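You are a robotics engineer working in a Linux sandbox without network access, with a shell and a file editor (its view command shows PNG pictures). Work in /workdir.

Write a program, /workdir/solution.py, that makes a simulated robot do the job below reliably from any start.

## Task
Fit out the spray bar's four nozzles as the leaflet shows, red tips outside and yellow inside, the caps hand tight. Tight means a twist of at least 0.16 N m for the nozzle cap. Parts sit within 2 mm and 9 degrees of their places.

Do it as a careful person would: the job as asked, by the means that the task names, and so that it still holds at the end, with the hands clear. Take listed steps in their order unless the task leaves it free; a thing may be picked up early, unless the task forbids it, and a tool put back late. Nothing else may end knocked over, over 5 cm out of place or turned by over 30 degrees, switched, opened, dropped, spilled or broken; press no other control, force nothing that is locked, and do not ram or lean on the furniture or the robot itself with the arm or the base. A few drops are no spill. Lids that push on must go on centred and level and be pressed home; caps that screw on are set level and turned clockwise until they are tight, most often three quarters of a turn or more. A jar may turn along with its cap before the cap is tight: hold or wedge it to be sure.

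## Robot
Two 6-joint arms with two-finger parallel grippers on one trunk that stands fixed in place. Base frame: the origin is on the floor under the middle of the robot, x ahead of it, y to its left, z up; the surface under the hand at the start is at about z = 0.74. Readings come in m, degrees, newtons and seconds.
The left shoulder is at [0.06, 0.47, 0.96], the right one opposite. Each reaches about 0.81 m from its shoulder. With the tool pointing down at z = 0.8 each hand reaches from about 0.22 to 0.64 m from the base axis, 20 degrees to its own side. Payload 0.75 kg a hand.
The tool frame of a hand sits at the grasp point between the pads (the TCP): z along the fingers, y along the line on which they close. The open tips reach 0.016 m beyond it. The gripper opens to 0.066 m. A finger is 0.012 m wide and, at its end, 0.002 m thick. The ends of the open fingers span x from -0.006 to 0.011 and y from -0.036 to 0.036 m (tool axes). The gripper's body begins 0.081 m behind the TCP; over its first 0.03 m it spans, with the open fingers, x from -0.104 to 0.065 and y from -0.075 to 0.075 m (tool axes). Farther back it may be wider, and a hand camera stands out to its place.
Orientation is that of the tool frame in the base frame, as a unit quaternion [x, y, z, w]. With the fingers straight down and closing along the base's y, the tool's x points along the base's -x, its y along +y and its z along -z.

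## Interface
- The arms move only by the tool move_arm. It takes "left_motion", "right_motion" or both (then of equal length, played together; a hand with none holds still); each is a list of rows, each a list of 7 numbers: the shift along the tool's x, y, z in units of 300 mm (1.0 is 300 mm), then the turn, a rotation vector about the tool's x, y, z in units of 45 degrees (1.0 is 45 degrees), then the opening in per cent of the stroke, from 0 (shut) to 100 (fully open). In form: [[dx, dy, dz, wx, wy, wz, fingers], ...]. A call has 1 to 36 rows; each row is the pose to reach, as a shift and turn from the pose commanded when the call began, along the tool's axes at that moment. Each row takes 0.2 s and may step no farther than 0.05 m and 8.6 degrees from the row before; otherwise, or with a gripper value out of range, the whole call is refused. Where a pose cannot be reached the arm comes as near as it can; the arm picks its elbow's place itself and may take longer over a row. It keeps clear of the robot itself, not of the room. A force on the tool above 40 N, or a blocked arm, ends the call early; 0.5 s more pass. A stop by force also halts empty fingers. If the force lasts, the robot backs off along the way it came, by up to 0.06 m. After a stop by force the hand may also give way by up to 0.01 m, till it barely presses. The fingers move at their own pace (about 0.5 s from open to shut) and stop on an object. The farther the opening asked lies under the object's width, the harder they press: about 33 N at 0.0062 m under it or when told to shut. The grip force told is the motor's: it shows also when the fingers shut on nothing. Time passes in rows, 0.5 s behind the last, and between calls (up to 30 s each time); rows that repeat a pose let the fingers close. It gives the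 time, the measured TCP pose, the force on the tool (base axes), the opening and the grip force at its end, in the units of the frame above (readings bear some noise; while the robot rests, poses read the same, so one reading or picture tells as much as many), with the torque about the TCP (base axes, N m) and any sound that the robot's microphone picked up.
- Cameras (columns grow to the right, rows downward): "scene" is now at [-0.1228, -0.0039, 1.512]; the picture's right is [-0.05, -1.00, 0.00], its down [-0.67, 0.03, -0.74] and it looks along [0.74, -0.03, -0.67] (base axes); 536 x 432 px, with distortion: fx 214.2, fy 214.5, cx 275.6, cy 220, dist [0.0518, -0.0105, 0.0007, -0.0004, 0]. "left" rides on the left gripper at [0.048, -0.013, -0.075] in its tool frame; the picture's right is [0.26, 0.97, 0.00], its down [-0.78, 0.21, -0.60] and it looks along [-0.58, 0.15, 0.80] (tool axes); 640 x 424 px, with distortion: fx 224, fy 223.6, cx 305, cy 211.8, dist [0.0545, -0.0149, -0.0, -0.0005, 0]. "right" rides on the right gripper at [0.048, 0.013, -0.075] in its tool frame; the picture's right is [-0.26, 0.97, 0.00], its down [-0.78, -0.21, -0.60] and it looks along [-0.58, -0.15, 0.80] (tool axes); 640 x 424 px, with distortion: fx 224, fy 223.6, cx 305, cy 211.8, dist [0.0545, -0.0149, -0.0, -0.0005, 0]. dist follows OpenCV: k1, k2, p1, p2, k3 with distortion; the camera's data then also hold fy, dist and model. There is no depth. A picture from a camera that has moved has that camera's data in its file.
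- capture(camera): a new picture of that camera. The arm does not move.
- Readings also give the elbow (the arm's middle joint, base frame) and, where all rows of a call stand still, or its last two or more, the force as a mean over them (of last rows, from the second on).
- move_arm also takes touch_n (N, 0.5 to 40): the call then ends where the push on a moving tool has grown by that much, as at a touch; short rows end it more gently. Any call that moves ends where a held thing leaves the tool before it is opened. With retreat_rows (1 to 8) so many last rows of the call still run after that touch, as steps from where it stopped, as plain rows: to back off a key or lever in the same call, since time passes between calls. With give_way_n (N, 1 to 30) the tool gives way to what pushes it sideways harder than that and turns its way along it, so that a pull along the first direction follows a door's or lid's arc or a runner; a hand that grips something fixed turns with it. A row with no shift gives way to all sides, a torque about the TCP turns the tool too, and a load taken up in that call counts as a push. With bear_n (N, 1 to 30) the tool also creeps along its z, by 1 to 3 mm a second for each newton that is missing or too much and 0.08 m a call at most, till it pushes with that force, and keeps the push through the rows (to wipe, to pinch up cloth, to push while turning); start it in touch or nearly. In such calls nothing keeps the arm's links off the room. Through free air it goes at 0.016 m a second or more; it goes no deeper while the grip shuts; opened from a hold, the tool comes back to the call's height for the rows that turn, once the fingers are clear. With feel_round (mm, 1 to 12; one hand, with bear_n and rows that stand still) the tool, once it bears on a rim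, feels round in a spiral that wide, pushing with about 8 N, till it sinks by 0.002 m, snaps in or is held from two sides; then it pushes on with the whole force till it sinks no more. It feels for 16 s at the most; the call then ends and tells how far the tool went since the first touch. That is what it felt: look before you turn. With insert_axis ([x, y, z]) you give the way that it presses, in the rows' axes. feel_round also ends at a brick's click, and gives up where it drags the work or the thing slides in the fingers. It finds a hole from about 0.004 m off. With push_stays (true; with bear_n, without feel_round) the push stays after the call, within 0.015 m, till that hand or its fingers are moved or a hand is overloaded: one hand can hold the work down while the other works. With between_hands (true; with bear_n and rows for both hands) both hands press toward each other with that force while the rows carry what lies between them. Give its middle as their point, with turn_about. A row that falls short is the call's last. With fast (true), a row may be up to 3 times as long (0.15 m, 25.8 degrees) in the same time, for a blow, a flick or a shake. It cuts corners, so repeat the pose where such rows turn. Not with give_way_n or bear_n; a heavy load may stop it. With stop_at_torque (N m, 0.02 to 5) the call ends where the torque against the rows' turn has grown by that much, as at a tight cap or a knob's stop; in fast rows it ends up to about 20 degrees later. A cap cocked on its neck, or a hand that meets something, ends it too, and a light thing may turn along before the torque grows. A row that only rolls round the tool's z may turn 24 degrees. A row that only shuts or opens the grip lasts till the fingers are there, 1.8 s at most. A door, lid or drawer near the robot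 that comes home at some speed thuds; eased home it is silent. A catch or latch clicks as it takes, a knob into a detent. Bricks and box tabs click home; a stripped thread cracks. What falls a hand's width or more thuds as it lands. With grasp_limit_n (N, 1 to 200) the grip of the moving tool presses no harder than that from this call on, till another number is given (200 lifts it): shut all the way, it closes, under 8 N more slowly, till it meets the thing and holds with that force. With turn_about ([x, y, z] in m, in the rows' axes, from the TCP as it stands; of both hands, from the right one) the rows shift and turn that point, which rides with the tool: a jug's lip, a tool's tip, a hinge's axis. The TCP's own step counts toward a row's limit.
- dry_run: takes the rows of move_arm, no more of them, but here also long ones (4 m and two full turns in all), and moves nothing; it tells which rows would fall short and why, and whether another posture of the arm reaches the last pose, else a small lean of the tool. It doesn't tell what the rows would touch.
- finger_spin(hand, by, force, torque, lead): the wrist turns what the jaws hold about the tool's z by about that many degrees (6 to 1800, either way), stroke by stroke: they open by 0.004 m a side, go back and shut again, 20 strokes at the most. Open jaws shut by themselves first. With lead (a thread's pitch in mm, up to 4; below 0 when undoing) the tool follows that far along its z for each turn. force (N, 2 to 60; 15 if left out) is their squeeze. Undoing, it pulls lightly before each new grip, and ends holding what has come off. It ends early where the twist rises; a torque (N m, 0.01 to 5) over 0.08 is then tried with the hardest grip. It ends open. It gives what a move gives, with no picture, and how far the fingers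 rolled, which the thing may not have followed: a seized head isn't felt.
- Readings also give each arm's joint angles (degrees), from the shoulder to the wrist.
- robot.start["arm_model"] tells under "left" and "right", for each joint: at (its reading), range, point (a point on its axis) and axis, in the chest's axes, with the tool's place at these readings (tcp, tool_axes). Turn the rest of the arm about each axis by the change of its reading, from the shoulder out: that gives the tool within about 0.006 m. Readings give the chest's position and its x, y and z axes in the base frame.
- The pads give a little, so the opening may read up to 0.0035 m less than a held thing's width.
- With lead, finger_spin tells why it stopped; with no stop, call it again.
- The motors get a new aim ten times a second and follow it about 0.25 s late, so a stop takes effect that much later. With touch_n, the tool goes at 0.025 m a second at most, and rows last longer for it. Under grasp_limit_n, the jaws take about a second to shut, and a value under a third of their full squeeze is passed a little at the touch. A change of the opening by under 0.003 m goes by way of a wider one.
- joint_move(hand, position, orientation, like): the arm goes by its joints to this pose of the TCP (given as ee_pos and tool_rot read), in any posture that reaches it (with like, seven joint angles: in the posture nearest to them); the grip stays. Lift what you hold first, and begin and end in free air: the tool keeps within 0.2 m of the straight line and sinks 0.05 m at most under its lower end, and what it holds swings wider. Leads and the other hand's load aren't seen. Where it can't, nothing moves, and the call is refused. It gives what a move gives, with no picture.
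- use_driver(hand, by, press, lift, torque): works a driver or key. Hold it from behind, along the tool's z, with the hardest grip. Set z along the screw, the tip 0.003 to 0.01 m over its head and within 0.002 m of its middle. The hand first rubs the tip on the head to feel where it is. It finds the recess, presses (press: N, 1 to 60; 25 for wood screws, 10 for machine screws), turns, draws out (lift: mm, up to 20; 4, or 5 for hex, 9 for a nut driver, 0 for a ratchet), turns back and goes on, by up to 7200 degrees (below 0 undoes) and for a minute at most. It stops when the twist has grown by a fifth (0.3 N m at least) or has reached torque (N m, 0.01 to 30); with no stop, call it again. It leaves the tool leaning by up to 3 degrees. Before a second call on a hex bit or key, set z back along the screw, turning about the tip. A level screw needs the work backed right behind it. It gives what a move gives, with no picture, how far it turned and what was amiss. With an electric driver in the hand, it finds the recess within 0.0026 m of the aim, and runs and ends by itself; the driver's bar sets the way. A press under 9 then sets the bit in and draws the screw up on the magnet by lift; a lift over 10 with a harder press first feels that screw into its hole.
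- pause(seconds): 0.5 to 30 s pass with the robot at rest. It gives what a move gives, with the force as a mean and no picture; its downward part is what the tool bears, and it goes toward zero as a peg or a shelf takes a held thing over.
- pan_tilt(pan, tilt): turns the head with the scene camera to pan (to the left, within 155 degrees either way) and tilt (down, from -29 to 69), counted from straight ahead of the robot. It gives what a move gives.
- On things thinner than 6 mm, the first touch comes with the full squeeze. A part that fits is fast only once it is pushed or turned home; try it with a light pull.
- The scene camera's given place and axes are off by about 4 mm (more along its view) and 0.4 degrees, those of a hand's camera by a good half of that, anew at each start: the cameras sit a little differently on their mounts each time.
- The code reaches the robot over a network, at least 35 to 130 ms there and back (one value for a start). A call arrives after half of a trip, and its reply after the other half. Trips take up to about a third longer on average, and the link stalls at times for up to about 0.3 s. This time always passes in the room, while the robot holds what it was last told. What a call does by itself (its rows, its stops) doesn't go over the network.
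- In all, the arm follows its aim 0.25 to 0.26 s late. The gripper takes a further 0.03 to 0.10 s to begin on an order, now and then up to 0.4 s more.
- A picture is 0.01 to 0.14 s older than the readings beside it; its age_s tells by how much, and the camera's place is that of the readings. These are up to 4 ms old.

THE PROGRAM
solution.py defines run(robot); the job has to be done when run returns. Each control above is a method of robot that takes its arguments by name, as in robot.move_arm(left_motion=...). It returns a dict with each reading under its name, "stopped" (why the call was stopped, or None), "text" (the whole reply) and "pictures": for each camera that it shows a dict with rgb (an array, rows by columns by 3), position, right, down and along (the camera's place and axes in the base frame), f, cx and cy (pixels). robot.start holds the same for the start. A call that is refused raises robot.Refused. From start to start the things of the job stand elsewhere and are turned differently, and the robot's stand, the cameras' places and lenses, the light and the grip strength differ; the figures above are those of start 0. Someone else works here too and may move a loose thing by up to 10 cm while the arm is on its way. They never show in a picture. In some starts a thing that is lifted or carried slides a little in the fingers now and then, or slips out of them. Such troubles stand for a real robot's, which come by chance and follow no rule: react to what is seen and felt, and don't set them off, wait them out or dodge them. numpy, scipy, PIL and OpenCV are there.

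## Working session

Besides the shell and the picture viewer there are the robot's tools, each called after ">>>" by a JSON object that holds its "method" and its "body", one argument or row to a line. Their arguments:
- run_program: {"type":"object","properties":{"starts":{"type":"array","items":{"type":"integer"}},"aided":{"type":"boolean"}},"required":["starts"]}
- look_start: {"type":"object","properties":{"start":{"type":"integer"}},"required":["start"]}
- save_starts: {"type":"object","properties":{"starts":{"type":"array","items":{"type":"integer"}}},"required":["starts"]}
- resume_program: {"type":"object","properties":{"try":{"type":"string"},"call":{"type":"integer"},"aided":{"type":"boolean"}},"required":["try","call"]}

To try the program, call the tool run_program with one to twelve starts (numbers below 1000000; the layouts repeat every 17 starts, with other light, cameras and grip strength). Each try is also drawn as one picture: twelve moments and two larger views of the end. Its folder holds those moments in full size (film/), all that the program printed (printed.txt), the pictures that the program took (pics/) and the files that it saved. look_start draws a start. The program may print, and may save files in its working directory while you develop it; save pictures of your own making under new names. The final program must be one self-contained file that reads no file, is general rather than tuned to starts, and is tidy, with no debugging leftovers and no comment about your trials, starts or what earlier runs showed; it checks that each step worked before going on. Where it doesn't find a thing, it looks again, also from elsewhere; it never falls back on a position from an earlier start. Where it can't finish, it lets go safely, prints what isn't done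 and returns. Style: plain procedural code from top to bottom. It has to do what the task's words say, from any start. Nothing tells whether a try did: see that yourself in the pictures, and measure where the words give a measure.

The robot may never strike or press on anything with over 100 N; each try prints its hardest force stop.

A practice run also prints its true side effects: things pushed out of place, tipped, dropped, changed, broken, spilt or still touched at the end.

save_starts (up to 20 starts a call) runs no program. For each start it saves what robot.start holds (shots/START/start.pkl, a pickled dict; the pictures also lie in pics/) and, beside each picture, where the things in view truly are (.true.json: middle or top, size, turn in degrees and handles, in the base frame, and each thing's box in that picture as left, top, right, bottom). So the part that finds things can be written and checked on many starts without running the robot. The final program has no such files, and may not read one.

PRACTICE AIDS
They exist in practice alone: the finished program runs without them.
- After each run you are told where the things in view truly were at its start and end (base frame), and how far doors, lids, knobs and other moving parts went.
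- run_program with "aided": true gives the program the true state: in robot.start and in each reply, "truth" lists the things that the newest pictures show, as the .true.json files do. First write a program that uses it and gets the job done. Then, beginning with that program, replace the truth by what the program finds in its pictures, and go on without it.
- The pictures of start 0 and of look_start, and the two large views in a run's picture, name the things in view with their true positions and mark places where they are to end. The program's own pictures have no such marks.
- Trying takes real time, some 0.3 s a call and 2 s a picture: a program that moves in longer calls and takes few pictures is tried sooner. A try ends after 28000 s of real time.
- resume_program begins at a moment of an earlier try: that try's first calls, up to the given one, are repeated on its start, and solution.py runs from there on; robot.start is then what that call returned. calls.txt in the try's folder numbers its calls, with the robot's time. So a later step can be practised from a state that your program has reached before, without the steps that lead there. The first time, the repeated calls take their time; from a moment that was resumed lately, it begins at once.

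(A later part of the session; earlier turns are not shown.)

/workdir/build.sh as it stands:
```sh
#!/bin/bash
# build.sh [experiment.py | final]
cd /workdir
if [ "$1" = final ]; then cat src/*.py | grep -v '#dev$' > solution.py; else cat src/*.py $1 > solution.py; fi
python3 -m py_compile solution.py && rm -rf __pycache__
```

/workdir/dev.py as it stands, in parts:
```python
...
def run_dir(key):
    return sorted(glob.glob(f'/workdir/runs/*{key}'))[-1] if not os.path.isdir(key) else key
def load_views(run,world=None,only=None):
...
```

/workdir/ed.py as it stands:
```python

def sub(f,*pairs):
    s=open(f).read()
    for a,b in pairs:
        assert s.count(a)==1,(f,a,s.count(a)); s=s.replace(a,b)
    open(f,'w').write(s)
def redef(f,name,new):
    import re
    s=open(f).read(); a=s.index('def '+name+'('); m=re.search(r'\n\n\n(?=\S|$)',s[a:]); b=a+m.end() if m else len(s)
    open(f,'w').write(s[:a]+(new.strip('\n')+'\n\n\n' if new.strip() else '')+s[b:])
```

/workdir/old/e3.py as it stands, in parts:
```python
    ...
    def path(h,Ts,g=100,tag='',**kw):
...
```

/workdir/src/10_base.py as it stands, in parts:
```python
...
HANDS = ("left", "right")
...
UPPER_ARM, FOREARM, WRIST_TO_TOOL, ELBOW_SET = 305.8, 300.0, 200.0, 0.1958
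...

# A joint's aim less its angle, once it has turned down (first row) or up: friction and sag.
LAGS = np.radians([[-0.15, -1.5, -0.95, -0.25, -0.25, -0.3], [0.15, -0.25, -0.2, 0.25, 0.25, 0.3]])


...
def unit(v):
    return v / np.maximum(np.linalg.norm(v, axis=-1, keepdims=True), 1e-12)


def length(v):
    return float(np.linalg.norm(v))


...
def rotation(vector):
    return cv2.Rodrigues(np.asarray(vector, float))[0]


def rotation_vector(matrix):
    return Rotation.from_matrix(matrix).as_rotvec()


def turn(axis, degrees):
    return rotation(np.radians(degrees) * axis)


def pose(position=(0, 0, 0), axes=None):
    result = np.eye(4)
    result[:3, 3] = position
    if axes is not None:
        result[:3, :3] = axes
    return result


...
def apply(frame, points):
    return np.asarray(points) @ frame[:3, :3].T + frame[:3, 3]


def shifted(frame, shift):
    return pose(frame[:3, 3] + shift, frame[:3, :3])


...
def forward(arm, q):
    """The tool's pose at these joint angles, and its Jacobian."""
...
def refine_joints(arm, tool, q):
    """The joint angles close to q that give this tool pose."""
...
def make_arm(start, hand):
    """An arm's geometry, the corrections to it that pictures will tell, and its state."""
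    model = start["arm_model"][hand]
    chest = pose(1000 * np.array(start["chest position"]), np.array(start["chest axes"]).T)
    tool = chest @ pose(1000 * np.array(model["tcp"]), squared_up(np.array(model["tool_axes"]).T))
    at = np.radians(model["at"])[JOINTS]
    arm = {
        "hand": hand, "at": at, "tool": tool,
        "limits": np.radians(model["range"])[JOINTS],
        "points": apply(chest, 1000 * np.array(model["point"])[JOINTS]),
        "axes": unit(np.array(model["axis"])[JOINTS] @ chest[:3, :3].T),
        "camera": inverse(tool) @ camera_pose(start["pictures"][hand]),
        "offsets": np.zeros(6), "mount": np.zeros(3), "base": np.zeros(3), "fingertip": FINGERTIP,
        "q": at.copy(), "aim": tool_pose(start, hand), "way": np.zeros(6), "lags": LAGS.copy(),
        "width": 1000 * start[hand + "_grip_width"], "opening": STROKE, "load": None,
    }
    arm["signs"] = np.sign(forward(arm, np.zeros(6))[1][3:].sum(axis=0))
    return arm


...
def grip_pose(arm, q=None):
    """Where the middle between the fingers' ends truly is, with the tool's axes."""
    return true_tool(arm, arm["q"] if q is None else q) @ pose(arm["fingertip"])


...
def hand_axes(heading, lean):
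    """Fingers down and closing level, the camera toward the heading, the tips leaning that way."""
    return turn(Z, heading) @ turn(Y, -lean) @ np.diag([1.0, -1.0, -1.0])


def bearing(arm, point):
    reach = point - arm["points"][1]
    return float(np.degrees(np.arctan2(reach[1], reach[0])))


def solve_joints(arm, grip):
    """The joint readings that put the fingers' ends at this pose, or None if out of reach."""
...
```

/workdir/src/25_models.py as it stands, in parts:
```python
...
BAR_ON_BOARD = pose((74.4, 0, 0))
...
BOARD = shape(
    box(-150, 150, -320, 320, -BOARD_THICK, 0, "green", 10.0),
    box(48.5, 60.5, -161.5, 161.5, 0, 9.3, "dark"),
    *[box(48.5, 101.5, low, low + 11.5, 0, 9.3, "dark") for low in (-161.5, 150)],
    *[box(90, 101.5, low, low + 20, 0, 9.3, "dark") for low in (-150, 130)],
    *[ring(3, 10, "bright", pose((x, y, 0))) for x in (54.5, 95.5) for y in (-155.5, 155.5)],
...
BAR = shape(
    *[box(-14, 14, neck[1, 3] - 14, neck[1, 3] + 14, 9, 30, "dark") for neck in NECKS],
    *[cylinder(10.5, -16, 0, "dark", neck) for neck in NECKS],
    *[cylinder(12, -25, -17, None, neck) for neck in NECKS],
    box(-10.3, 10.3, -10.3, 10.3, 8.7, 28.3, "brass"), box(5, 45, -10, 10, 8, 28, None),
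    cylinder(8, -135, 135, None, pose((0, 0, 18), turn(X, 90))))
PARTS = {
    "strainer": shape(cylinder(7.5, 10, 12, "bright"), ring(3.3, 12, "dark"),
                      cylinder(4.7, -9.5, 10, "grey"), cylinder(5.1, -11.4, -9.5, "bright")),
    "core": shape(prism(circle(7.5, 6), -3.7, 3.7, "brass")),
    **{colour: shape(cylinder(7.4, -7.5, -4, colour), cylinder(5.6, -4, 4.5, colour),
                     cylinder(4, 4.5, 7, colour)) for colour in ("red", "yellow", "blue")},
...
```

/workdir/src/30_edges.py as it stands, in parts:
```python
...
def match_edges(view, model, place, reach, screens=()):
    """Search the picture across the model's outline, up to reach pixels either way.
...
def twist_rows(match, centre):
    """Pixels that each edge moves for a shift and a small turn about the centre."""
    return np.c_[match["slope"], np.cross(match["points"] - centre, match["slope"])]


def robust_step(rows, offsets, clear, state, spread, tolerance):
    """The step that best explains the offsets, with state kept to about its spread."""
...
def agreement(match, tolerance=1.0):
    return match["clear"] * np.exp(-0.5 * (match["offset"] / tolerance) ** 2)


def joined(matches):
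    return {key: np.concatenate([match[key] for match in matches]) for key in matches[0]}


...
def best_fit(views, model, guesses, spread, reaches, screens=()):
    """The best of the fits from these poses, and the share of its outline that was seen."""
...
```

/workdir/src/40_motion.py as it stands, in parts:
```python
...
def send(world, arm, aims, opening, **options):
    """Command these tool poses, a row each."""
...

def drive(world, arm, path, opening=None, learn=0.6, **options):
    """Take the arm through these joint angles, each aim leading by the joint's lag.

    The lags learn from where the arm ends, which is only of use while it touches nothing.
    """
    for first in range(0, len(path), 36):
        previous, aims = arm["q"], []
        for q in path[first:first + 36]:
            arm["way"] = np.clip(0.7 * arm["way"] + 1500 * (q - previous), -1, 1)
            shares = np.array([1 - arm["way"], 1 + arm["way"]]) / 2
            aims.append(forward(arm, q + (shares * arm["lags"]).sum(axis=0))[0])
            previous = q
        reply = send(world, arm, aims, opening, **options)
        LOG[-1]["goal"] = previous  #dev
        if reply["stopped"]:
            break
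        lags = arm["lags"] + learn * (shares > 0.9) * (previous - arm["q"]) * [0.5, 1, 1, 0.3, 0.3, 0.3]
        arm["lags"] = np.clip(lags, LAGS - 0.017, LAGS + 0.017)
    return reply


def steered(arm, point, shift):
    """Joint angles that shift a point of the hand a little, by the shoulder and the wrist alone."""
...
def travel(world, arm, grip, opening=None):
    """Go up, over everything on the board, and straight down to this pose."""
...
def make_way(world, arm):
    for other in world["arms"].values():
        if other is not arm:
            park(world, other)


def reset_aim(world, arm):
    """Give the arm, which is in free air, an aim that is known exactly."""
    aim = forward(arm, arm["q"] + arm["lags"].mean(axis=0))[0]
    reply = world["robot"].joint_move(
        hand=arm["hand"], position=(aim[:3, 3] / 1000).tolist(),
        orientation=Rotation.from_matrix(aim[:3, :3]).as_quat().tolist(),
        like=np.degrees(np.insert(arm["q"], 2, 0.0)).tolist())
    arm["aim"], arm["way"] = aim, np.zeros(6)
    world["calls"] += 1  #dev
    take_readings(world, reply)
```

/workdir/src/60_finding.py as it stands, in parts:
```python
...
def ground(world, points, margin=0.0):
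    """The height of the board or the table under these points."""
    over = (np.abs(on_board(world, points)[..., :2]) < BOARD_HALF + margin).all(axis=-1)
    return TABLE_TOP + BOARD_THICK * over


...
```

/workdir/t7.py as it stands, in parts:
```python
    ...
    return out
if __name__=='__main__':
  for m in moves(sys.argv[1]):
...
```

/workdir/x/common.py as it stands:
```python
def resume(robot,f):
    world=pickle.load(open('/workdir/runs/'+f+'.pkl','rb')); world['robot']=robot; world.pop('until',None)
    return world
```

```bash
cd /workdir && python3 - <<'EOF'
from ed import *
sub('src/10_base.py',('''# A joint's aim less its angle, once it has turned down (first row) or up: friction and sag.
LAGS = np.radians([[-0.15, -1.5, -0.95, -0.25, -0.25, -0.3], [0.15, -0.25, -0.2, 0.25, 0.25, 0.3]])
''',''),(', "way": np.zeros(6), "lags": LAGS.copy(),',', "way": np.zeros(6),'))
sub('src/05_dev.py',('"lags", ',''))
sub('src/40_motion.py',('''def drive(world''','''def lag(arm, q):
    """A joint's aim less its angle, by friction and sag; it depends on the way it last turned."""
    reach = length((apply(forward(arm, q)[0], -WRIST_TO_TOOL * Z) - arm["points"][1])[:2])
    friction = np.array([0.12, 0.0018 * reach, 0.43, 0.17, 0.17, 0.17])
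    return np.radians(arm["way"] * friction - [0, 0.33 + friction[1], 0.45, 0, 0.05, 0])


def drive(world'''),('arm["q"] + arm["lags"].mean(axis=0)','arm["q"] + lag(arm, arm["q"])'),('    arm["aim"], arm["way"] = aim, np.zeros(6)\n','    arm["aim"] = aim\n'))
redef('src/40_motion.py','drive','''
def drive(world, arm, path, opening=None, **options):
    """Take the arm through these joint angles, each aim leading by the joint's lag."""
    previous = arm["q"]
    for first in range(0, len(path), 36):
        aims = []
        for q in path[first:first + 36]:
            arm["way"] = np.clip(0.7 * arm["way"] + 1500 * (q - previous), -1, 1)
            aims.append(forward(arm, q + lag(arm, q))[0])
            previous = q
        reply = send(world, arm, aims, opening, **options)
        if reply["stopped"]:
            break
    return reply
''')
EOF
cat > x/e14.py <<'EOF'
def run(robot):
    world = {"robot": robot, "arms": {hand: make_arm(robot.start, hand) for hand in HANDS}, "board": None,"calls":0}
    for arm in world["arms"].values(): reset_aim(world, arm)
    arm=world['arms']['left']; make_way(world,arm); rng=np.random.default_rng(int(1e4*robot.start['left_ee_pos'][0])); out=[]
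    for p,sw,lean in (((580,60,880),-25,30),((420,250,880),-30,32),((500,150,880),20,24)):
        p=np.array(p,float); G=pose(p,hand_axes(bearing(arm,p)+sw,lean)); travel(world,arm,shifted(G,60*Z))
        for rep in range(2):
          for v in 'ABCDE':
            drive(world,arm,[solve_joints(arm,shifted(G,h*Z)) for h in (20,35,40,30,20,14,10)])
            goal=p+np.r_[rng.normal(0,1,2),0]; E=[goal-grip_pose(arm)[:3,3]]; last=np.sign(arm['way'])
            for k in range(6):
                e=goal-grip_pose(arm)[:3,3]; s=e+(e[2]<-3)*1.5*Z
                dq=steered(arm,np.zeros(3),s)-arm['q']
                if dq[1]<0:
                    up=steered(arm,np.zeros(3),Z)-arm['q']; dq-=up*dq[1]/up[1]
                aimed=refine_joints(arm,arm['aim'],arm['q']); n=1+int(length(e)/3); fr=np.arange(1,n+1)/n
                if v in 'AE':
                    arm['way']=np.clip(1500*dq,-1,1); t=arm['q']+dq+lag(arm,arm['q']); t[1]=aimed[1]+dq[1]
                    if v=='E': t[[0,2]]=aimed[[0,2]]
                elif v=='B': t=aimed+dq*(1 if k==0 else .8)
                elif v=='D':
                    t=aimed+dq*(1 if k==0 else .7); t[3:]+=np.radians(.1)*(np.sign(dq)-last)[3:]; last=np.sign(dq)
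                if v=='C': aims=[shifted(arm['aim'],f*s) for f in fr]
                else: aims=[forward(arm,aimed+f*(t-aimed))[0] for f in fr]
                send(world,arm,aims,None); E.append(goal-grip_pose(arm)[:3,3])
            out.append((v,tuple(p),np.array(E)@turn(Z,bearing(arm,p)+sw)))
    pickle.dump(out,open('out.pkl','wb'))
EOF
./build.sh "x/common.py x/e14.py"
```

```text
(no output)
```

>>> {"method": "run_program", "body": {
  "starts": [0,1,3]
}}

```text
start 0: the program ran to its end; ended at 245 s after 217 calls; force stops 0; side effects: none; picture: runs/024_start0/film.png
truly, at the start (base frame, m): nozzle strainer middle [0.416, 0.444, 0.752], turned -18.0 degrees; swirl core middle [0.458, 0.193, 0.758], turned 150.0 degrees; red spray tip middle [0.397, -0.113, 0.761], turned -97.0 degrees; nozzle strainer middle [0.42, 0.11, 0.766], turned 74.0 degrees; swirl core middle [0.49, 0.435, 0.747], turned -2.0 degrees; yellow spray tip middle [0.297, -0.193, 0.748], turned 110.0 degrees; nozzle strainer middle [0.329, 0.267, 0.766], turned -161.0 degrees; swirl core middle [0.494, 0.381, 0.758], turned 179.0 degrees; yellow spray tip middle [0.325, -0.128, 0.761], turned -101.0 degrees; nozzle strainer middle [0.285, 0.319, 0.752], turned 78.0 degrees; red spray tip middle [0.49, 0.13, 0.761], turned 161.0 degrees; nozzle cap middle [0.494, -0.171, 0.763], turned 151.0 degrees; nozzle cap middle [0.374, 0.235, 0.763], turned 128.0 degrees; nozzle cap middle [0.494, -0.106, 0.763], turned 25.0 degrees; nozzle cap middle [0.356, -0.239, 0.749], turned 157.0 degrees; blue spray tip middle [0.44, -0.134, 0.761], turned -90.0 degrees
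truly, at the end (base frame, m): nozzle strainer middle [0.416, 0.444, 0.752], turned -18.0 degrees; swirl core middle [0.458, 0.193, 0.758], turned 150.0 degrees; red spray tip middle [0.397, -0.113, 0.761], turned -97.0 degrees; nozzle strainer middle [0.42, 0.11, 0.766], turned 74.0 degrees; swirl core middle [0.49, 0.435, 0.747], turned -2.0 degrees; yellow spray tip middle [0.297, -0.193, 0.748], turned 110.0 degrees; nozzle strainer middle [0.329, 0.267, 0.766], turned -161.0 degrees; swirl core middle [0.494, 0.381, 0.758], turned 179.0 degrees; nozzle strainer middle [0.285, 0.319, 0.752], turned 78.0 degrees; red spray tip middle [0.49, 0.13, 0.761], turned 161.0 degrees; nozzle cap middle [0.494, -0.171, 0.763], turned 151.0 degrees; nozzle cap middle [0.374, 0.235, 0.763], turned 128.0 degrees; nozzle cap middle [0.494, -0.106, 0.763], turned 25.0 degrees; nozzle cap middle [0.356, -0.239, 0.749], turned 157.0 degrees; spray bar pipe middle [0.545, 0.11, 0.781], turned -90.0 degrees; spray bar board middle [0.455, 0.11, 0.752], turned -90.0 degrees
truly, parts that move: service kit box left front ear turns from 90 (shut) to 0 (open) degrees: -0 at the start, -0 to -0 on the way, -0 at the end

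start 1: the program crashed; ended at 20 s after 12 calls; force stops 0; side effects: none; picture: runs/024_start1/film.png
truly, at the start (base frame, m): swirl core middle [0.366, -0.222, 0.758], turned -47.0 degrees; red spray tip middle [0.34, -0.02, 0.761], turned -149.0 degrees; nozzle strainer middle [0.31, 0.162, 0.766], turned 49.0 degrees; swirl core middle [0.414, 0.238, 0.758], turned -151.0 degrees; yellow spray tip middle [0.324, -0.344, 0.761], turned -37.0 degrees; nozzle strainer middle [0.365, 0.049, 0.766], turned -90.0 degrees; swirl core middle [0.445, -0.152, 0.758], turned 135.0 degrees; yellow spray tip middle [0.483, 0.076, 0.761], turned 2.0 degrees; nozzle strainer middle [0.479, 0.015, 0.766], turned -99.0 degrees; swirl core middle [0.314, 0.021, 0.758], turned 7.0 degrees; red spray tip middle [0.398, -0.276, 0.761], turned -86.0 degrees; nozzle cap middle [0.386, -0.059, 0.763], turned 132.0 degrees; nozzle cap middle [0.377, -0.131, 0.763], turned 100.0 degrees; nozzle cap middle [0.507, -0.382, 0.749], turned 143.0 degrees; nozzle cap middle [0.294, -0.14, 0.757], turned 40.0 degrees; blue spray tip middle [0.44, -0.1, 0.761], turned -90.0 degrees
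truly, at the end (base frame, m): swirl core middle [0.366, -0.222, 0.758], turned -47.0 degrees; red spray tip middle [0.34, -0.02, 0.761], turned -149.0 degrees; nozzle strainer middle [0.31, 0.162, 0.766], turned 49.0 degrees; swirl core middle [0.414, 0.238, 0.758], turned -151.0 degrees; yellow spray tip middle [0.324, -0.344, 0.761], turned -37.0 degrees; nozzle strainer middle [0.365, 0.049, 0.766], turned -90.0 degrees; swirl core middle [0.445, -0.152, 0.758], turned 135.0 degrees; yellow spray tip middle [0.483, 0.076, 0.761], turned 2.0 degrees; nozzle strainer middle [0.479, 0.015, 0.766], turned -99.0 degrees; swirl core middle [0.314, 0.021, 0.758], turned 7.0 degrees; red spray tip middle [0.398, -0.276, 0.761], turned -86.0 degrees; nozzle cap middle [0.386, -0.059, 0.763], turned 132.0 degrees; nozzle cap middle [0.377, -0.131, 0.763], turned 100.0 degrees; nozzle cap middle [0.507, -0.382, 0.749], turned 143.0 degrees; nozzle cap middle [0.294, -0.14, 0.757], turned 40.0 degrees; spray bar pipe middle [0.545, -0.04, 0.781], turned -90.0 degrees
Traceback (most recent call last):
  File "solution.py", line 1417, in run
    drive(world,arm,[solve_joints(arm,shifted(G,h*Z)) for h in (20,35,40,30,20,14,10)])
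    ~~~~~^^^^^^^^^^^^^^^^^^^^^^^^^^^^^^^^^^^^^^^^^^^^^^^^^^^^^^^^^^^^^^^^^^^^^^^^^^^^^^
  File "solution.py", line 566, in drive
    reply = send(world, arm, aims, opening, **options)
  File "solution.py", line 537, in send
    reply = world["robot"].move_arm(**{arm["hand"] + "_motion": rows}, **options)
Refused: row 1 steps farther than a row can; nothing moved

start 3: the program ran to its end; ended at 250 s after 217 calls; force stops 0; side effects: none; picture: runs/024_start3/film.png
truly, at the start (base frame, m): nozzle strainer middle [0.453, 0.103, 0.766], turned -117.0 degrees; swirl core middle [0.423, 0.233, 0.758], turned -99.0 degrees; nozzle strainer middle [0.54, 0.0, 0.766], turned 73.0 degrees; swirl core middle [0.542, 0.082, 0.758], turned 36.0 degrees; yellow spray tip middle [0.528, -0.171, 0.761], turned 46.0 degrees; nozzle strainer middle [0.389, -0.021, 0.766], turned 21.0 degrees; swirl core middle [0.436, 0.047, 0.758], turned -103.0 degrees; yellow spray tip middle [0.475, 0.026, 0.761], turned -167.0 degrees; nozzle strainer middle [0.439, 0.298, 0.766], turned 146.0 degrees; swirl core middle [0.529, 0.281, 0.758], turned 97.0 degrees; red spray tip middle [0.346, -0.223, 0.748], turned 107.0 degrees; nozzle cap middle [0.405, -0.36, 0.749], turned -107.0 degrees; nozzle cap middle [0.465, -0.326, 0.749], turned -9.0 degrees; nozzle cap middle [0.51, -0.117, 0.763], turned 22.0 degrees; nozzle cap middle [0.549, -0.359, 0.749], turned 138.0 degrees; spray bar board middle [0.505, 0.01, 0.752], turned -90.0 degrees
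truly, at the end (base frame, m): nozzle strainer middle [0.453, 0.103, 0.766], turned -117.0 degrees; swirl core middle [0.423, 0.233, 0.758], turned -99.0 degrees; nozzle strainer middle [0.54, 0.0, 0.766], turned 73.0 degrees; swirl core middle [0.542, 0.082, 0.758], turned 36.0 degrees; nozzle strainer middle [0.389, -0.021, 0.766], turned 21.0 degrees; swirl core middle [0.436, 0.047, 0.758], turned -103.0 degrees; yellow spray tip middle [0.475, 0.026, 0.761], turned -167.0 degrees; nozzle strainer middle [0.439, 0.298, 0.766], turned 146.0 degrees; swirl core middle [0.529, 0.281, 0.758], turned 97.0 degrees; red spray tip middle [0.346, -0.223, 0.748], turned 107.0 degrees; nozzle cap middle [0.405, -0.36, 0.749], turned -107.0 degrees; nozzle cap middle [0.465, -0.326, 0.749], turned -9.0 degrees; nozzle cap middle [0.51, -0.117, 0.763], turned 22.0 degrees; nozzle cap middle [0.549, -0.359, 0.749], turned 138.0 degrees; spray bar board middle [0.505, 0.01, 0.752], turned -90.0 degrees; spray bar pipe middle [0.595, 0.01, 0.781], turned -90.0 degrees
```

```bash
cd /workdir && cat > t9.py <<'EOF'
from dev import *
O=[o for f in glob.glob('runs/%s*/out.pkl'%sys.argv[1]) for o in pickle.load(open(f,'rb'))]
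for v in sorted(set(o[0] for o in O)):
    E=np.array([o[2] for o in O if o[0]==v]); print(v,len(E))
    print('  rms x',np.sqrt((E[...,0]**2).mean(0)),' y',np.sqrt((E[...,1]**2).mean(0)))
    print('  z mean',E[...,2].mean(0),'sd',E[...,2].std(0)); ok=(np.linalg.norm(E[...,:2],axis=-1)<.6)&(E[...,2]>-.8); print('  ok',np.maximum.accumulate(ok,axis=1).mean(0))
EOF
python3 t9.py 024
```

```text
A 12
  rms x [1.25 0.72 0.6  0.63 0.65 0.61 0.63]  y [1.51 0.54 0.41 0.7  0.51 0.3  0.46]
  z mean [-9.58  0.08  0.39  1.09  1.46  1.69  1.96] sd [1.65 0.91 0.97 1.25 1.19 1.27 1.21]
  ok [0.   0.17 0.42 0.58 0.58 0.67 0.67]
B 12
  rms x [1.42 1.03 0.82 0.86 0.4  0.53 0.67]  y [1.57 0.97 0.96 0.53 0.54 0.66 0.48]
  z mean [-10.1    0.22   1.92   2.04   2.21   2.17   2.45] sd [1.1  1.45 1.55 1.34 1.82 1.69 1.55]
  ok [0.   0.33 0.42 0.58 0.75 0.92 0.92]
C 12
  rms x [1.08 0.62 0.62 0.66 0.79 0.82 0.69]  y [1.05 0.96 0.46 0.5  0.52 0.71 0.69]
  z mean [-9.81 -1.21  1.04  1.56  1.26  0.87  0.16] sd [1.42 0.75 0.89 0.62 0.98 1.13 0.95]
  ok [0.   0.   0.58 0.75 0.75 0.75 0.83]
D 12
  rms x [1.   1.57 0.96 0.61 0.73 0.37 0.5 ]  y [1.19 1.12 0.78 0.68 0.59 0.53 0.33]
  z mean [-9.71  0.33  1.42  1.71  2.11  2.    2.35] sd [1.14 1.57 1.38 1.38 1.35 1.15 1.65]
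  ok [0.   0.   0.42 0.5  0.58 0.83 0.83]
E 12
  rms x [1.19 1.27 0.7  0.67 0.65 0.65 0.67]  y [1.09 0.92 0.65 0.57 0.51 0.5  0.59]
  z mean [-9.5   0.07  1.61  1.62  2.01  2.28  2.07] sd [1.53 1.17 1.1  1.02 1.34 1.14 1.23]
  ok [0.   0.17 0.5  0.5  0.83 0.92 0.92]
```

```bash
cd /workdir && cat > t10.py <<'EOF'
from dev import *
import re
for r in sys.argv[1:]:
    run=run_dir(r); N=open(run+'/notes.txt').read().split('\n'); 
    w=pickle.load(open(run+'/t0.pkl','rb')); ns=[]
    for i,l in enumerate(N):
        if l.startswith('  refit'):
            p=[x for x in N[i:i+3] if x.startswith('  pick')]
            ns.append((int(l.split()[1]),p[0].split()[2] if p else 'strainer'))
    for v,(n,kind) in zip(load_views(run,w,[n for n,_ in ns]),ns[:16]):
        a=w['arms'][v['hand']]; g=grip_pose(a,v['q']); c=g[:3,3].copy(); c[2]=ground(w,c)+{'strainer':12,'core':4}[kind]
        P,s=best_fit([v],PARTS[kind],[pose(c+(x,y,0),turn(Z,yw)) for x in(-4,0,4) for y in (-4,0,4) for yw in (0,30)],[3,3,0,0,0,.2],(9,5,3,2))
        P2,s2=best_fit([v],PARTS[kind],[P],[3,3,5,0,0,.2],(3,3,2,2))
        print(r,n,v['hand'],kind,'%.2f %.2f'%(s,s2),P[:3,3],'dz %.2f'%(P2[2,3]-P[2,3]),'cam',v['fit'][0],int(v['fit'][1]))
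EOF
python3 t10.py 022_start9 022_start7
```

```text
022_start9 27 left strainer 0.89 0.89 [556.11 313.01 766.  ] dz -0.71 cam [ 0.23  0.33  0.14  0.06 -0.01 -0.02] 102
022_start9 28 left strainer 0.83 0.83 [556.08 312.92 766.  ] dz -2.55 cam [ 0.18  0.04  0.17  0.04 -0.07 -0.06] 74
022_start9 33 left strainer 0.90 0.90 [450.72 312.87 766.  ] dz -0.60 cam [ 0.04 -0.13 -0.18 -0.   -0.    0.01] 49
022_start9 34 left strainer 0.87 0.87 [450.8  312.85 766.  ] dz -1.41 cam [-0.13  0.2  -0.16  0.02  0.03  0.02] 41
022_start9 39 right strainer 0.75 0.90 [338.89 110.67 752.  ] dz 6.85 cam [ 1.4   0.    0.11  0.01 -0.13 -0.1 ] 15
022_start9 40 right strainer 0.64 0.89 [338.74 110.32 752.  ] dz 6.94 cam [ 0.93  0.    0.09  0.01 -0.08 -0.07] 12
022_start9 67 right strainer 0.82 0.92 [338.72 110.57 752.  ] dz 5.41 cam [ 1.11  0.    0.11  0.01 -0.11 -0.1 ] 16
022_start9 68 right strainer 0.67 0.88 [338.69 110.67 752.  ] dz 6.31 cam [ 1.01  0.    0.1   0.01 -0.09 -0.07] 12
022_start9 79 left strainer 0.77 0.80 [407.44 147.97 766.  ] dz -2.63 cam [ 0.16 -0.13 -0.51 -0.   -0.    0.01] 101
022_start9 80 left strainer 0.69 0.72 [407.63 147.86 766.  ] dz -3.25 cam [ 0.24 -0.3  -0.51  0.03 -0.03  0.01] 73
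022_start9 85 right strainer 0.82 0.93 [373.01  89.89 766.  ] dz 4.59 cam [-0.54 -0.03 -0.52 -0.01  0.08  0.  ] 17
022_start9 86 right strainer 0.76 0.91 [372.68  90.01 766.  ] dz 4.34 cam [-0.59  0.08 -0.59  0.    0.09  0.01] 16
022_start9 91 left core 0.89 0.89 [528.15 176.6  758.  ] dz 1.00 cam [-0.26  0.66 -0.47 -0.03 -0.21  0.06] 151
022_start9 92 left core 0.89 0.89 [528.07 176.52 758.  ] dz -0.48 cam [ 0.06  0.66 -0.76  0.07 -0.08 -0.  ] 123
022_start9 103 left core 0.88 0.89 [433.81 176.8  758.  ] dz 2.27 cam [ 0.08 -0.29 -0.64  0.02  0.02  0.03] 79
022_start9 104 left core 0.80 0.81 [433.94 176.57 758.  ] dz 1.56 cam [-0.03 -0.28 -0.61  0.01  0.   -0.  ] 45
022_start7 27 left strainer 0.93 0.93 [470.61 347.55 752.  ] dz 0.88 cam [ 0.11 -0.1   0.33 -0.02  0.03  0.01] 33
022_start7 28 left strainer 0.91 0.92 [469.67 350.08 752.  ] dz 0.19 cam [-0.58  2.09  0.15  0.13  0.11  0.01] 21
022_start7 33 left strainer 0.91 0.92 [388.33 309.9  766.  ] dz -1.14 cam [-0.21 -0.54 -0.15 -0.04  0.03 -0.  ] 33
022_start7 34 left strainer 0.88 0.89 [388.37 309.83 766.  ] dz -1.75 cam [-0.1  -0.73  0.05 -0.05 -0.   -0.02] 20
022_start7 39 left strainer 0.80 0.81 [523.02 193.84 766.  ] dz -1.33 cam [ 0.01 -0.81 -0.66  0.01 -0.13  0.01] 111
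022_start7 40 left strainer 0.70 0.73 [522.84 193.84 766.  ] dz -2.26 cam [ 0.29 -0.74  0.53 -0.04  0.12  0.  ] 89
022_start7 45 right strainer 0.90 0.90 [362.16 149.2  766.  ] dz -0.85 cam [ 0.54  0.28 -0.43  0.01 -0.02 -0.07] 44
022_start7 46 right strainer 0.76 0.78 [362.11 149.31 766.  ] dz -2.01 cam [ 0.61  0.25 -0.37  0.01 -0.02 -0.01] 41
022_start7 51 left core 0.88 0.86 [535.11 327.56 758.  ] dz 1.43 cam [ 0.2  -0.13  0.04  0.09 -0.01  0.09] 60
022_start7 52 left core 0.86 0.83 [534.98 327.98 758.  ] dz 0.84 cam [0.42 0.23 0.39 0.03 0.01 0.11] 46
022_start7 63 left core 0.89 0.89 [427.29 279.77 758.  ] dz 1.02 cam [ 0.05 -0.59  0.05 -0.06  0.01 -0.  ] 33
022_start7 64 left core 0.83 0.81 [427.23 279.77 758.  ] dz 0.44 cam [ 0.03 -0.64  0.31 -0.07  0.02 -0.02] 30
022_start7 75 left core 0.89 0.89 [427.06 279.9  758.  ] dz 0.75 cam [-0.09 -0.44  0.04 -0.05  0.02  0.  ] 35
022_start7 76 left core 0.89 0.85 [426.98 279.8  758.  ] dz 0.62 cam [-0.23 -0.59  0.37 -0.07  0.04 -0.03] 32
022_start7 87 left core 0.90 0.90 [428.09 279.53 758.  ] dz 0.32 cam [-0.06 -0.59 -0.03 -0.05  0.02 -0.01] 34
022_start7 88 left core 0.83 0.83 [427.97 279.64 758.  ] dz 1.03 cam [-0.   -0.6   0.4  -0.06  0.02 -0.03] 30
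```

```bash
cd /workdir && cat > t11.py <<'EOF'
from dev import *
NAMES=['off']*6+['mount']*3+['base']*3+['mrot']*2+['brot']*2+['droop']*3+['scale']*6+['len']*3
SP=np.array([.05]*6+[2.5]*6+[.005]*2+[.01]*2+[.01]*3+[.01]*6+[2]*3)
def cam(a,q,p):
    T,J=forward(a,q); wr=apply(T,-200*Z); reach=length((wr-a['points'][1])[:2])
    dq=p[:6].copy(); dq[1]+=p[16]*(reach-350)/200; dq[2]+=p[17]*(-J[2,2]-300)/200; dq[4]+=p[18]*(-J[2,4])/200; dq[3]+=p[18]*(-J[2,3])/200
    dq+=p[19:25]*(q-np.array([0,.5,1.3,0,1,0]))
    T=forward(a,q+dq)[0]; sh=a['points'][1]
    T=shifted(T,p[25]*(wr-sh)/450+p[26]*unit((wr-sh)*(1,1,0))+p[27]*np.cross(Z,unit((wr-sh)*(1,1,0))))
    B=pose(sh+p[9:12],rotation([p[14],p[15],0]))@pose(-sh)
    return B@T@shifted(a['camera'],p[6:9])@pose(axes=rotation(np.array([p[12],p[13],0])@a['camera'][:3,:3]))
def calib(w,V,use,P0=None):
    sp=np.where([n in use for n in NAMES],SP,1e-7); n=len(SP); st=np.zeros(2*n+3); b0=w['board']; board=b0
    for k,h in enumerate(HANDS): a=w['arms'][h]; st[k*n:k*n+12]=np.r_[a['offsets'],a['mount'],a['base']]
    for reach in (14,9,6,4,3,3):
        rows=[];ms=[];own=[]
        for v in V:
            k=HANDS.index(v['hand']); a=w['arms'][v['hand']]; p=st[k*n:k*n+n]; C=v['camera']=cam(a,v['q'],p)
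            if 'J' not in v:
                v['J']=np.array([np.r_[(D:=cam(a,v['q'],p+1e-2*SP[i]*np.eye(n)[i]))[:3,3]-C[:3,3],rotation_vector(D[:3,:3]@C[:3,:3].T)]/(1e-2*SP[i]) for i in range(n)]).T
            for model,place in ((BOARD,board),(BAR,board@BAR_ON_BOARD)):
                m=match_edges(v,model,place,reach); m['clear']*=(reach<10)|(model['tone'][m['chosen']]=='green')
                B=np.zeros((len(m['offset']),2*n+3)); B[:,k*n:k*n+n]=-twist_rows(m,C[:3,3])@v['J']; B[:,-3:]=twist_rows(m,board[:3,3])[:,[0,1,5]]; rows.append(B); ms.append(m); own+=[k]*len(B)
        m=joined(ms); st+=robust_step(np.vstack(rows),m['offset'],.3*m['clear'],st,np.r_[sp,sp,4,4,.01],reach/3)
        board=pose(b0[:3,3]+(*st[-3:-1],0),rotation(st[-1]*Z)@b0[:3,:3])
    own=np.array(own); sc=np.array([57.3 if x in('off','mrot','brot','droop') else 100 if x=='scale' else 1 for x in NAMES])
    for k,h in enumerate(HANDS):
        p=st[k*n:k*n+n]*sc
        print('  ',h[0],'%.3f'%agreement(m,.7)[own==k].mean(),*[u+str(p[np.array(NAMES)==u].round(1 if u in('base','mount') else 2)) for u in use[1:]])
if __name__=='__main__':
  for r in sys.argv[1:]:
    run=run_dir(r); w=pickle.load(open(run+'/t0.pkl','rb')); V=load_views(run,w,range(1,91)); print(r,len(V))
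    for extra in ([],['mrot'],['brot'],['droop'],['scale'],['len'],['mrot','brot','droop'],['mrot','brot','droop','scale','len']):
        calib(w,V,['off','mount','base']+extra)
EOF
time python3 t11.py 022_start9 022_start7
```

```text
022_start9 90
   l 0.544 mount[0.3 1.1 1. ] base[-0.7 -0.9  2.8]
   r 0.389 mount[-4.3 -2.2 -1.6] base[-0.4  2.   8.9]
   l 0.544 mount[0.4 1.1 1. ] base[-0.6 -0.1  2.8] mrot[-0.01 -0.01]
   r 0.430 mount[-4.6 -2.2 -2.5] base[-0.   1.4  6.3] mrot[-0.51  0.19]
   l 0.552 mount[0.3 1.  1.3] base[-0.8 -1.2  1.4] brot[ 0.02 -0.26]
   r 0.454 mount[-3.8 -2.4 -1.5] base[-0.6  2.3 -0. ] brot[-0.88 -0.78]
   l 0.544 mount[0.3 1.1 0.9] base[-0.7 -1.2  2.7] droop[ 0.   -0.   -0.01]
   r 0.397 mount[-4.3 -3.1 -0.1] base[-0.3  2.4  5.5] droop[0.4  0.06 0.21]
   l 0.545 mount[0.4 0.9 0.6] base[-0.6 -0.8  1.2] scale[0.   0.28 0.16 0.14 0.1  0.08]
   r 0.400 mount[-4.5 -2.8 -2.4] base[-0.2  2.2  4.9] scale[-0.16  0.91  0.24 -0.44  0.49 -0.01]
   l 0.545 mount[0.2 1.2 1.3] base[-0.6  0.5  2.7] len[ 0.91 -1.39 -0.81]
   r 0.421 mount[-4.3 -2.2 -1. ] base[-0.2  0.6  8.4] len[ 2.41 -4.63  5.79]
   l 0.557 mount[0.4 0.8 1.3] base[-1.  -1.3  1.2] mrot[-0.07 -0.05] brot[ 0.02 -0.33] droop[-0.05  0.   -0.06]
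   r 0.478 mount[-4.7 -2.6 -2.8] base[-0.3  2.8  0.2] mrot[-0.24  0.19] brot[-0.9  -0.44] droop[ 0.07 -0.06 -0.07]
   l 0.559 mount[0.1 0.9 1.2] base[-1.2  1.2  1. ] mrot[-0.13 -0.2 ] brot[ 0.01 -0.44] droop[ 0.3   0.04 -0.07] scale[-0.18  0.11  0.94  0.    0.63 -0.07] len[-0.62  1.05 -2.92]
   r 0.492 mount[-4.5 -3.  -2.7] base[-0.9 -0.1  0.6] mrot[-0.15  0.19] brot[-0.63 -0.75] droop[ 0.11 -0.02 -0.1 ] scale[-0.39  0.03  0.26 -0.37  0.1   0.  ] len[1.12 1.46 3.12]
022_start7 90
   l 0.507 mount[ 0.1 -1.2  1.7] base[ 0.3  0.8 -1.8]
   r 0.470 mount[-2.8 -0.2  0.8] base[ 0.3 -0.8  0.2]
   l 0.524 mount[-0.4 -0.1  1.3] base[ 0.4  1.  -2.9] mrot[0.28 0.18]
   r 0.483 mount[-4.  -0.1  1. ] base[ 0.2 -0.9  0.9] mrot[0.03 0.2 ]
   l 0.521 mount[-0.1 -1.   2.1] base[ 0.1  0.5 -2.8] brot[ 0.31 -0.12]
   r 0.486 mount[-3.2 -0.1  1.7] base[ 0.1 -0.6 -0.8] brot[ 0.11 -0.38]
   l 0.522 mount[-0.7 -1.1  0.4] base[ 0.1  1.  -1.6] droop[-0.19 -0.02 -0.45]
   r 0.482 mount[-3.6 -0.2  0. ] base[ 0.5 -0.8 -0.7] droop[ 0.08 -0.14 -0.23]
   l 0.522 mount[-0.1 -1.5  1.5] base[-0.2  1.3  0.3] scale[-0.01  0.03  0.52 -0.32  0.3   0.13]
   r 0.492 mount[-3.5 -0.3  0.5] base[ 0.3 -1.2 -2.6] scale[-0.13  0.56  0.43  0.21  0.41  0.22]
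   l 0.520 mount[-0.1 -0.8  2.1] base[-0.1  2.  -1.4] len[ 1.28 -0.12 -2.  ]
   r 0.478 mount[-3.  -0.4  1. ] base[ 0.4 -1.8 -0.4] len[ 1.2  -1.62  1.65]
   l 0.531 mount[-0.7 -0.6  0.5] base[ 0.1  0.8 -2.8] mrot[0.12 0.05] brot[ 0.1  -0.11] droop[-0.14 -0.04 -0.39]
   r 0.500 mount[-3.3 -0.5  0. ] base[ 0.  -0.7 -1.8] mrot[0.04 0.05] brot[-0.09 -0.44] droop[-0.15 -0.26  0.01]
   l 0.546 mount[-1.5 -0.8  1.6] base[0.7 0.9 0.6] mrot[0.05 0.28] brot[0.28 0.11] droop[-0.17  0.14 -0.36] scale[ 0.29  0.43  0.46 -0.58  0.06  0.04] len[-1.59 -0.49 -1.38]
   r 0.514 mount[-3.3 -0.3  0.5] base[-0.4 -1.7 -2.3] mrot[0.1 0.1] brot[ 0.07 -0.39] droop[-0.06 -0.16  0.15] scale[-0.31  0.09 -0.03 -0.08  0.15  0.02] len[1.29 1.13 1.72]
real	1m17.540s
user	1m16.803s
sys	0m0.724s
```

```bash
cd /workdir && python3 - <<'EOF'
from ed import *
sub('t11.py',("+['len']*3\n","+['len']*3+sum([['ax%d'%j]*2 for j in range(1,6)],[])\n"),("+[2]*3)","+[2]*3+[.02]*10)"),
("    T=forward(a,q+dq)[0]; sh","""    ax=a['axes'].copy()
    for j in range(1,6):
        u=unit(np.cross(ax[j],ax[j-1] if j!=2 else ax[0])); ax[j]=unit(ax[j]+p[26+2*j]*u+p[27+2*j]*np.cross(ax[j],u))
    T=forward({**a,'axes':ax},q+dq)[0]; sh"""),
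("([],['mrot'],['brot'],['droop'],['scale'],['len'],['mrot','brot','droop'],['mrot','brot','droop','scale','len'])","[['mrot','brot']+x for x in ([],['ax1'],['ax2'],['ax3'],['ax4'],['ax5'],['ax1','ax2','ax3','ax4','ax5'])]"))
EOF
time python3 t11.py 022_start9 022_start7 | cut -c1-230
```

```text
022_start9 90
   l 0.554 mount[0.6 0.9 1.3] base[-0.9 -1.3  1. ] mrot[-0.06 -0.06] brot[ 0.01 -0.29]
   r 0.477 mount[-4.9 -2.5 -2.2] base[-0.4  2.7  1.3] mrot[-0.23  0.25] brot[-0.87 -0.49]
   l 0.555 mount[0.5 0.8 1.2] base[-0.8 -0.3  0.7] mrot[-0.02 -0.03] brot[ 0.03 -0.29] ax1[0. 0.]
   r 0.484 mount[-4.8 -3.  -2. ] base[-0.3  1.6  1.5] mrot[-0.41  0.23] brot[-0.78 -0.48] ax1[0. 0.]
   l 0.555 mount[0.5 0.8 1.2] base[-0.8 -0.7  0.6] mrot[-0.04 -0.03] brot[ 0.04 -0.28] ax2[-0. -0.]
   r 0.485 mount[-4.6 -3.  -2.2] base[-0.4  1.9  0.8] mrot[-0.33  0.22] brot[-0.88 -0.44] ax2[ 0. -0.]
   l 0.554 mount[0.4 0.9 1.3] base[-1.  -2.1  0.8] mrot[-0.05 -0.04] brot[ 0.03 -0.29] ax3[-0. -0.]
   r 0.476 mount[-5.1 -2.3 -1.8] base[-0.5  3.5  2.6] mrot[0.   0.17] brot[-1.03 -0.54] ax3[0. 0.]
   l 0.554 mount[0.5 0.7 1.3] base[-0.9 -1.7  1.1] mrot[-0.06 -0.06] brot[ 0.   -0.29] ax4[-0.  0.]
   r 0.487 mount[-4.9 -2.2 -1.5] base[-0.5  3.1  2.5] mrot[-0.18  0.15] brot[-0.94 -0.55] ax4[0. 0.]
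   l 0.555 mount[0.6 0.8 1.4] base[-0.9 -1.7  1. ] mrot[-0.03 -0.12] brot[ 0.01 -0.29] ax5[0. 0.]
   r 0.482 mount[-4.8 -2.1 -1.7] base[-0.6  3.1  2.8] mrot[-0.24  0.51] brot[-0.95 -0.6 ] ax5[-0.   -0.01]
   l 0.553 mount[0.4 0.4 1.6] base[-0.8 -0.5  1.1] mrot[ 0.07 -0.18] brot[ 0.04 -0.29] ax1[-0. -0.] ax2[-0. -0.] ax3[-0. -0.] ax4[0. 0.] ax5[0. 0.]
   r 0.489 mount[-4.8 -2.6 -1.7] base[-0.5  1.8  2.2] mrot[-0.01  0.2 ] brot[-0.82 -0.5 ] ax1[0.   0.01] ax2[0. 0.] ax3[0. 0.] ax4[0. 0.] ax5[-0.  0.]
022_start7 90
   l 0.526 mount[-0.5 -0.3  1.4] base[ 0.3  0.5 -2.6] mrot[0.21 0.2 ] brot[0.2 0.1]
   r 0.493 mount[-3.8 -0.   1.3] base[ 0.  -0.5 -1.1] mrot[0.11 0.17] brot[-0.13 -0.2 ]
   l 0.526 mount[-0.6 -0.3  1.5] base[ 0.4  0.7 -2.5] mrot[0.22 0.21] brot[0.16 0.08] ax1[-0.  0.]
   r 0.503 mount[-4.1  0.2  1.6] base[-0.2 -0.9 -0.4] mrot[0.1  0.17] brot[-0.1  -0.21] ax1[0. 0.]
   l 0.528 mount[-0.6 -0.4  1.5] base[ 0.3  0.5 -2.5] mrot[0.21 0.21] brot[0.2  0.11] ax2[0. 0.]
   r 0.506 mount[-3.8  0.1  1.2] base[-0.  -0.7 -1.5] mrot[0.08 0.15] brot[-0.17 -0.11] ax2[ 0. -0.]
   l 0.528 mount[-0.4 -0.4  1.5] base[ 0.2 -0.  -3.2] mrot[0.15 0.18] brot[0.16 0.07] ax3[-0.  0.]
   r 0.513 mount[-3.1 -0.2 -0.2] base[ 0.1  0.  -3. ] mrot[0.16 0.04] brot[ 0.01 -0.22] ax3[0.   0.01]
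   l 0.527 mount[-0.5 -0.4  1.5] base[ 0.3  0.2 -2.7] mrot[0.21 0.2 ] brot[0.21 0.12] ax4[0. 0.]
   r 0.520 mount[-3.5  0.1  0.5] base[ 0.1 -0.3 -2.1] mrot[-0.04  0.06] brot[-0.07 -0.12] ax4[0. 0.]
   l 0.527 mount[-0.5 -0.3  1.4] base[ 0.3  0.4 -2.7] mrot[0.32 0.2 ] brot[0.22 0.12] ax5[ 0. -0.]
   r 0.512 mount[-3.2  0.2  0.6] base[ 0.  -0.5 -1.4] mrot[-0.01  0.42] brot[-0.1  -0.21] ax5[-0. -0.]
   l 0.533 mount[-0.8 -0.4  1.6] base[ 0.4  0.  -2.8] mrot[-0.1 -0.1] brot[0.23 0.3 ] ax1[-0. -0.] ax2[ 0. -0.] ax3[-0.  0.] ax4[ 0. -0.] ax5[0. 0.]
   r 0.525 mount[-3.4 -0.1  0.3] base[ 0.1 -0.2 -2.1] mrot[0.05 0.16] brot[-0.04 -0.18] ax1[0. 0.] ax2[-0.  0.] ax3[-0. -0.] ax4[0.   0.01] ax5[-0.  0.]
real	1m9.386s
user	1m8.937s
sys	0m0.521s
```

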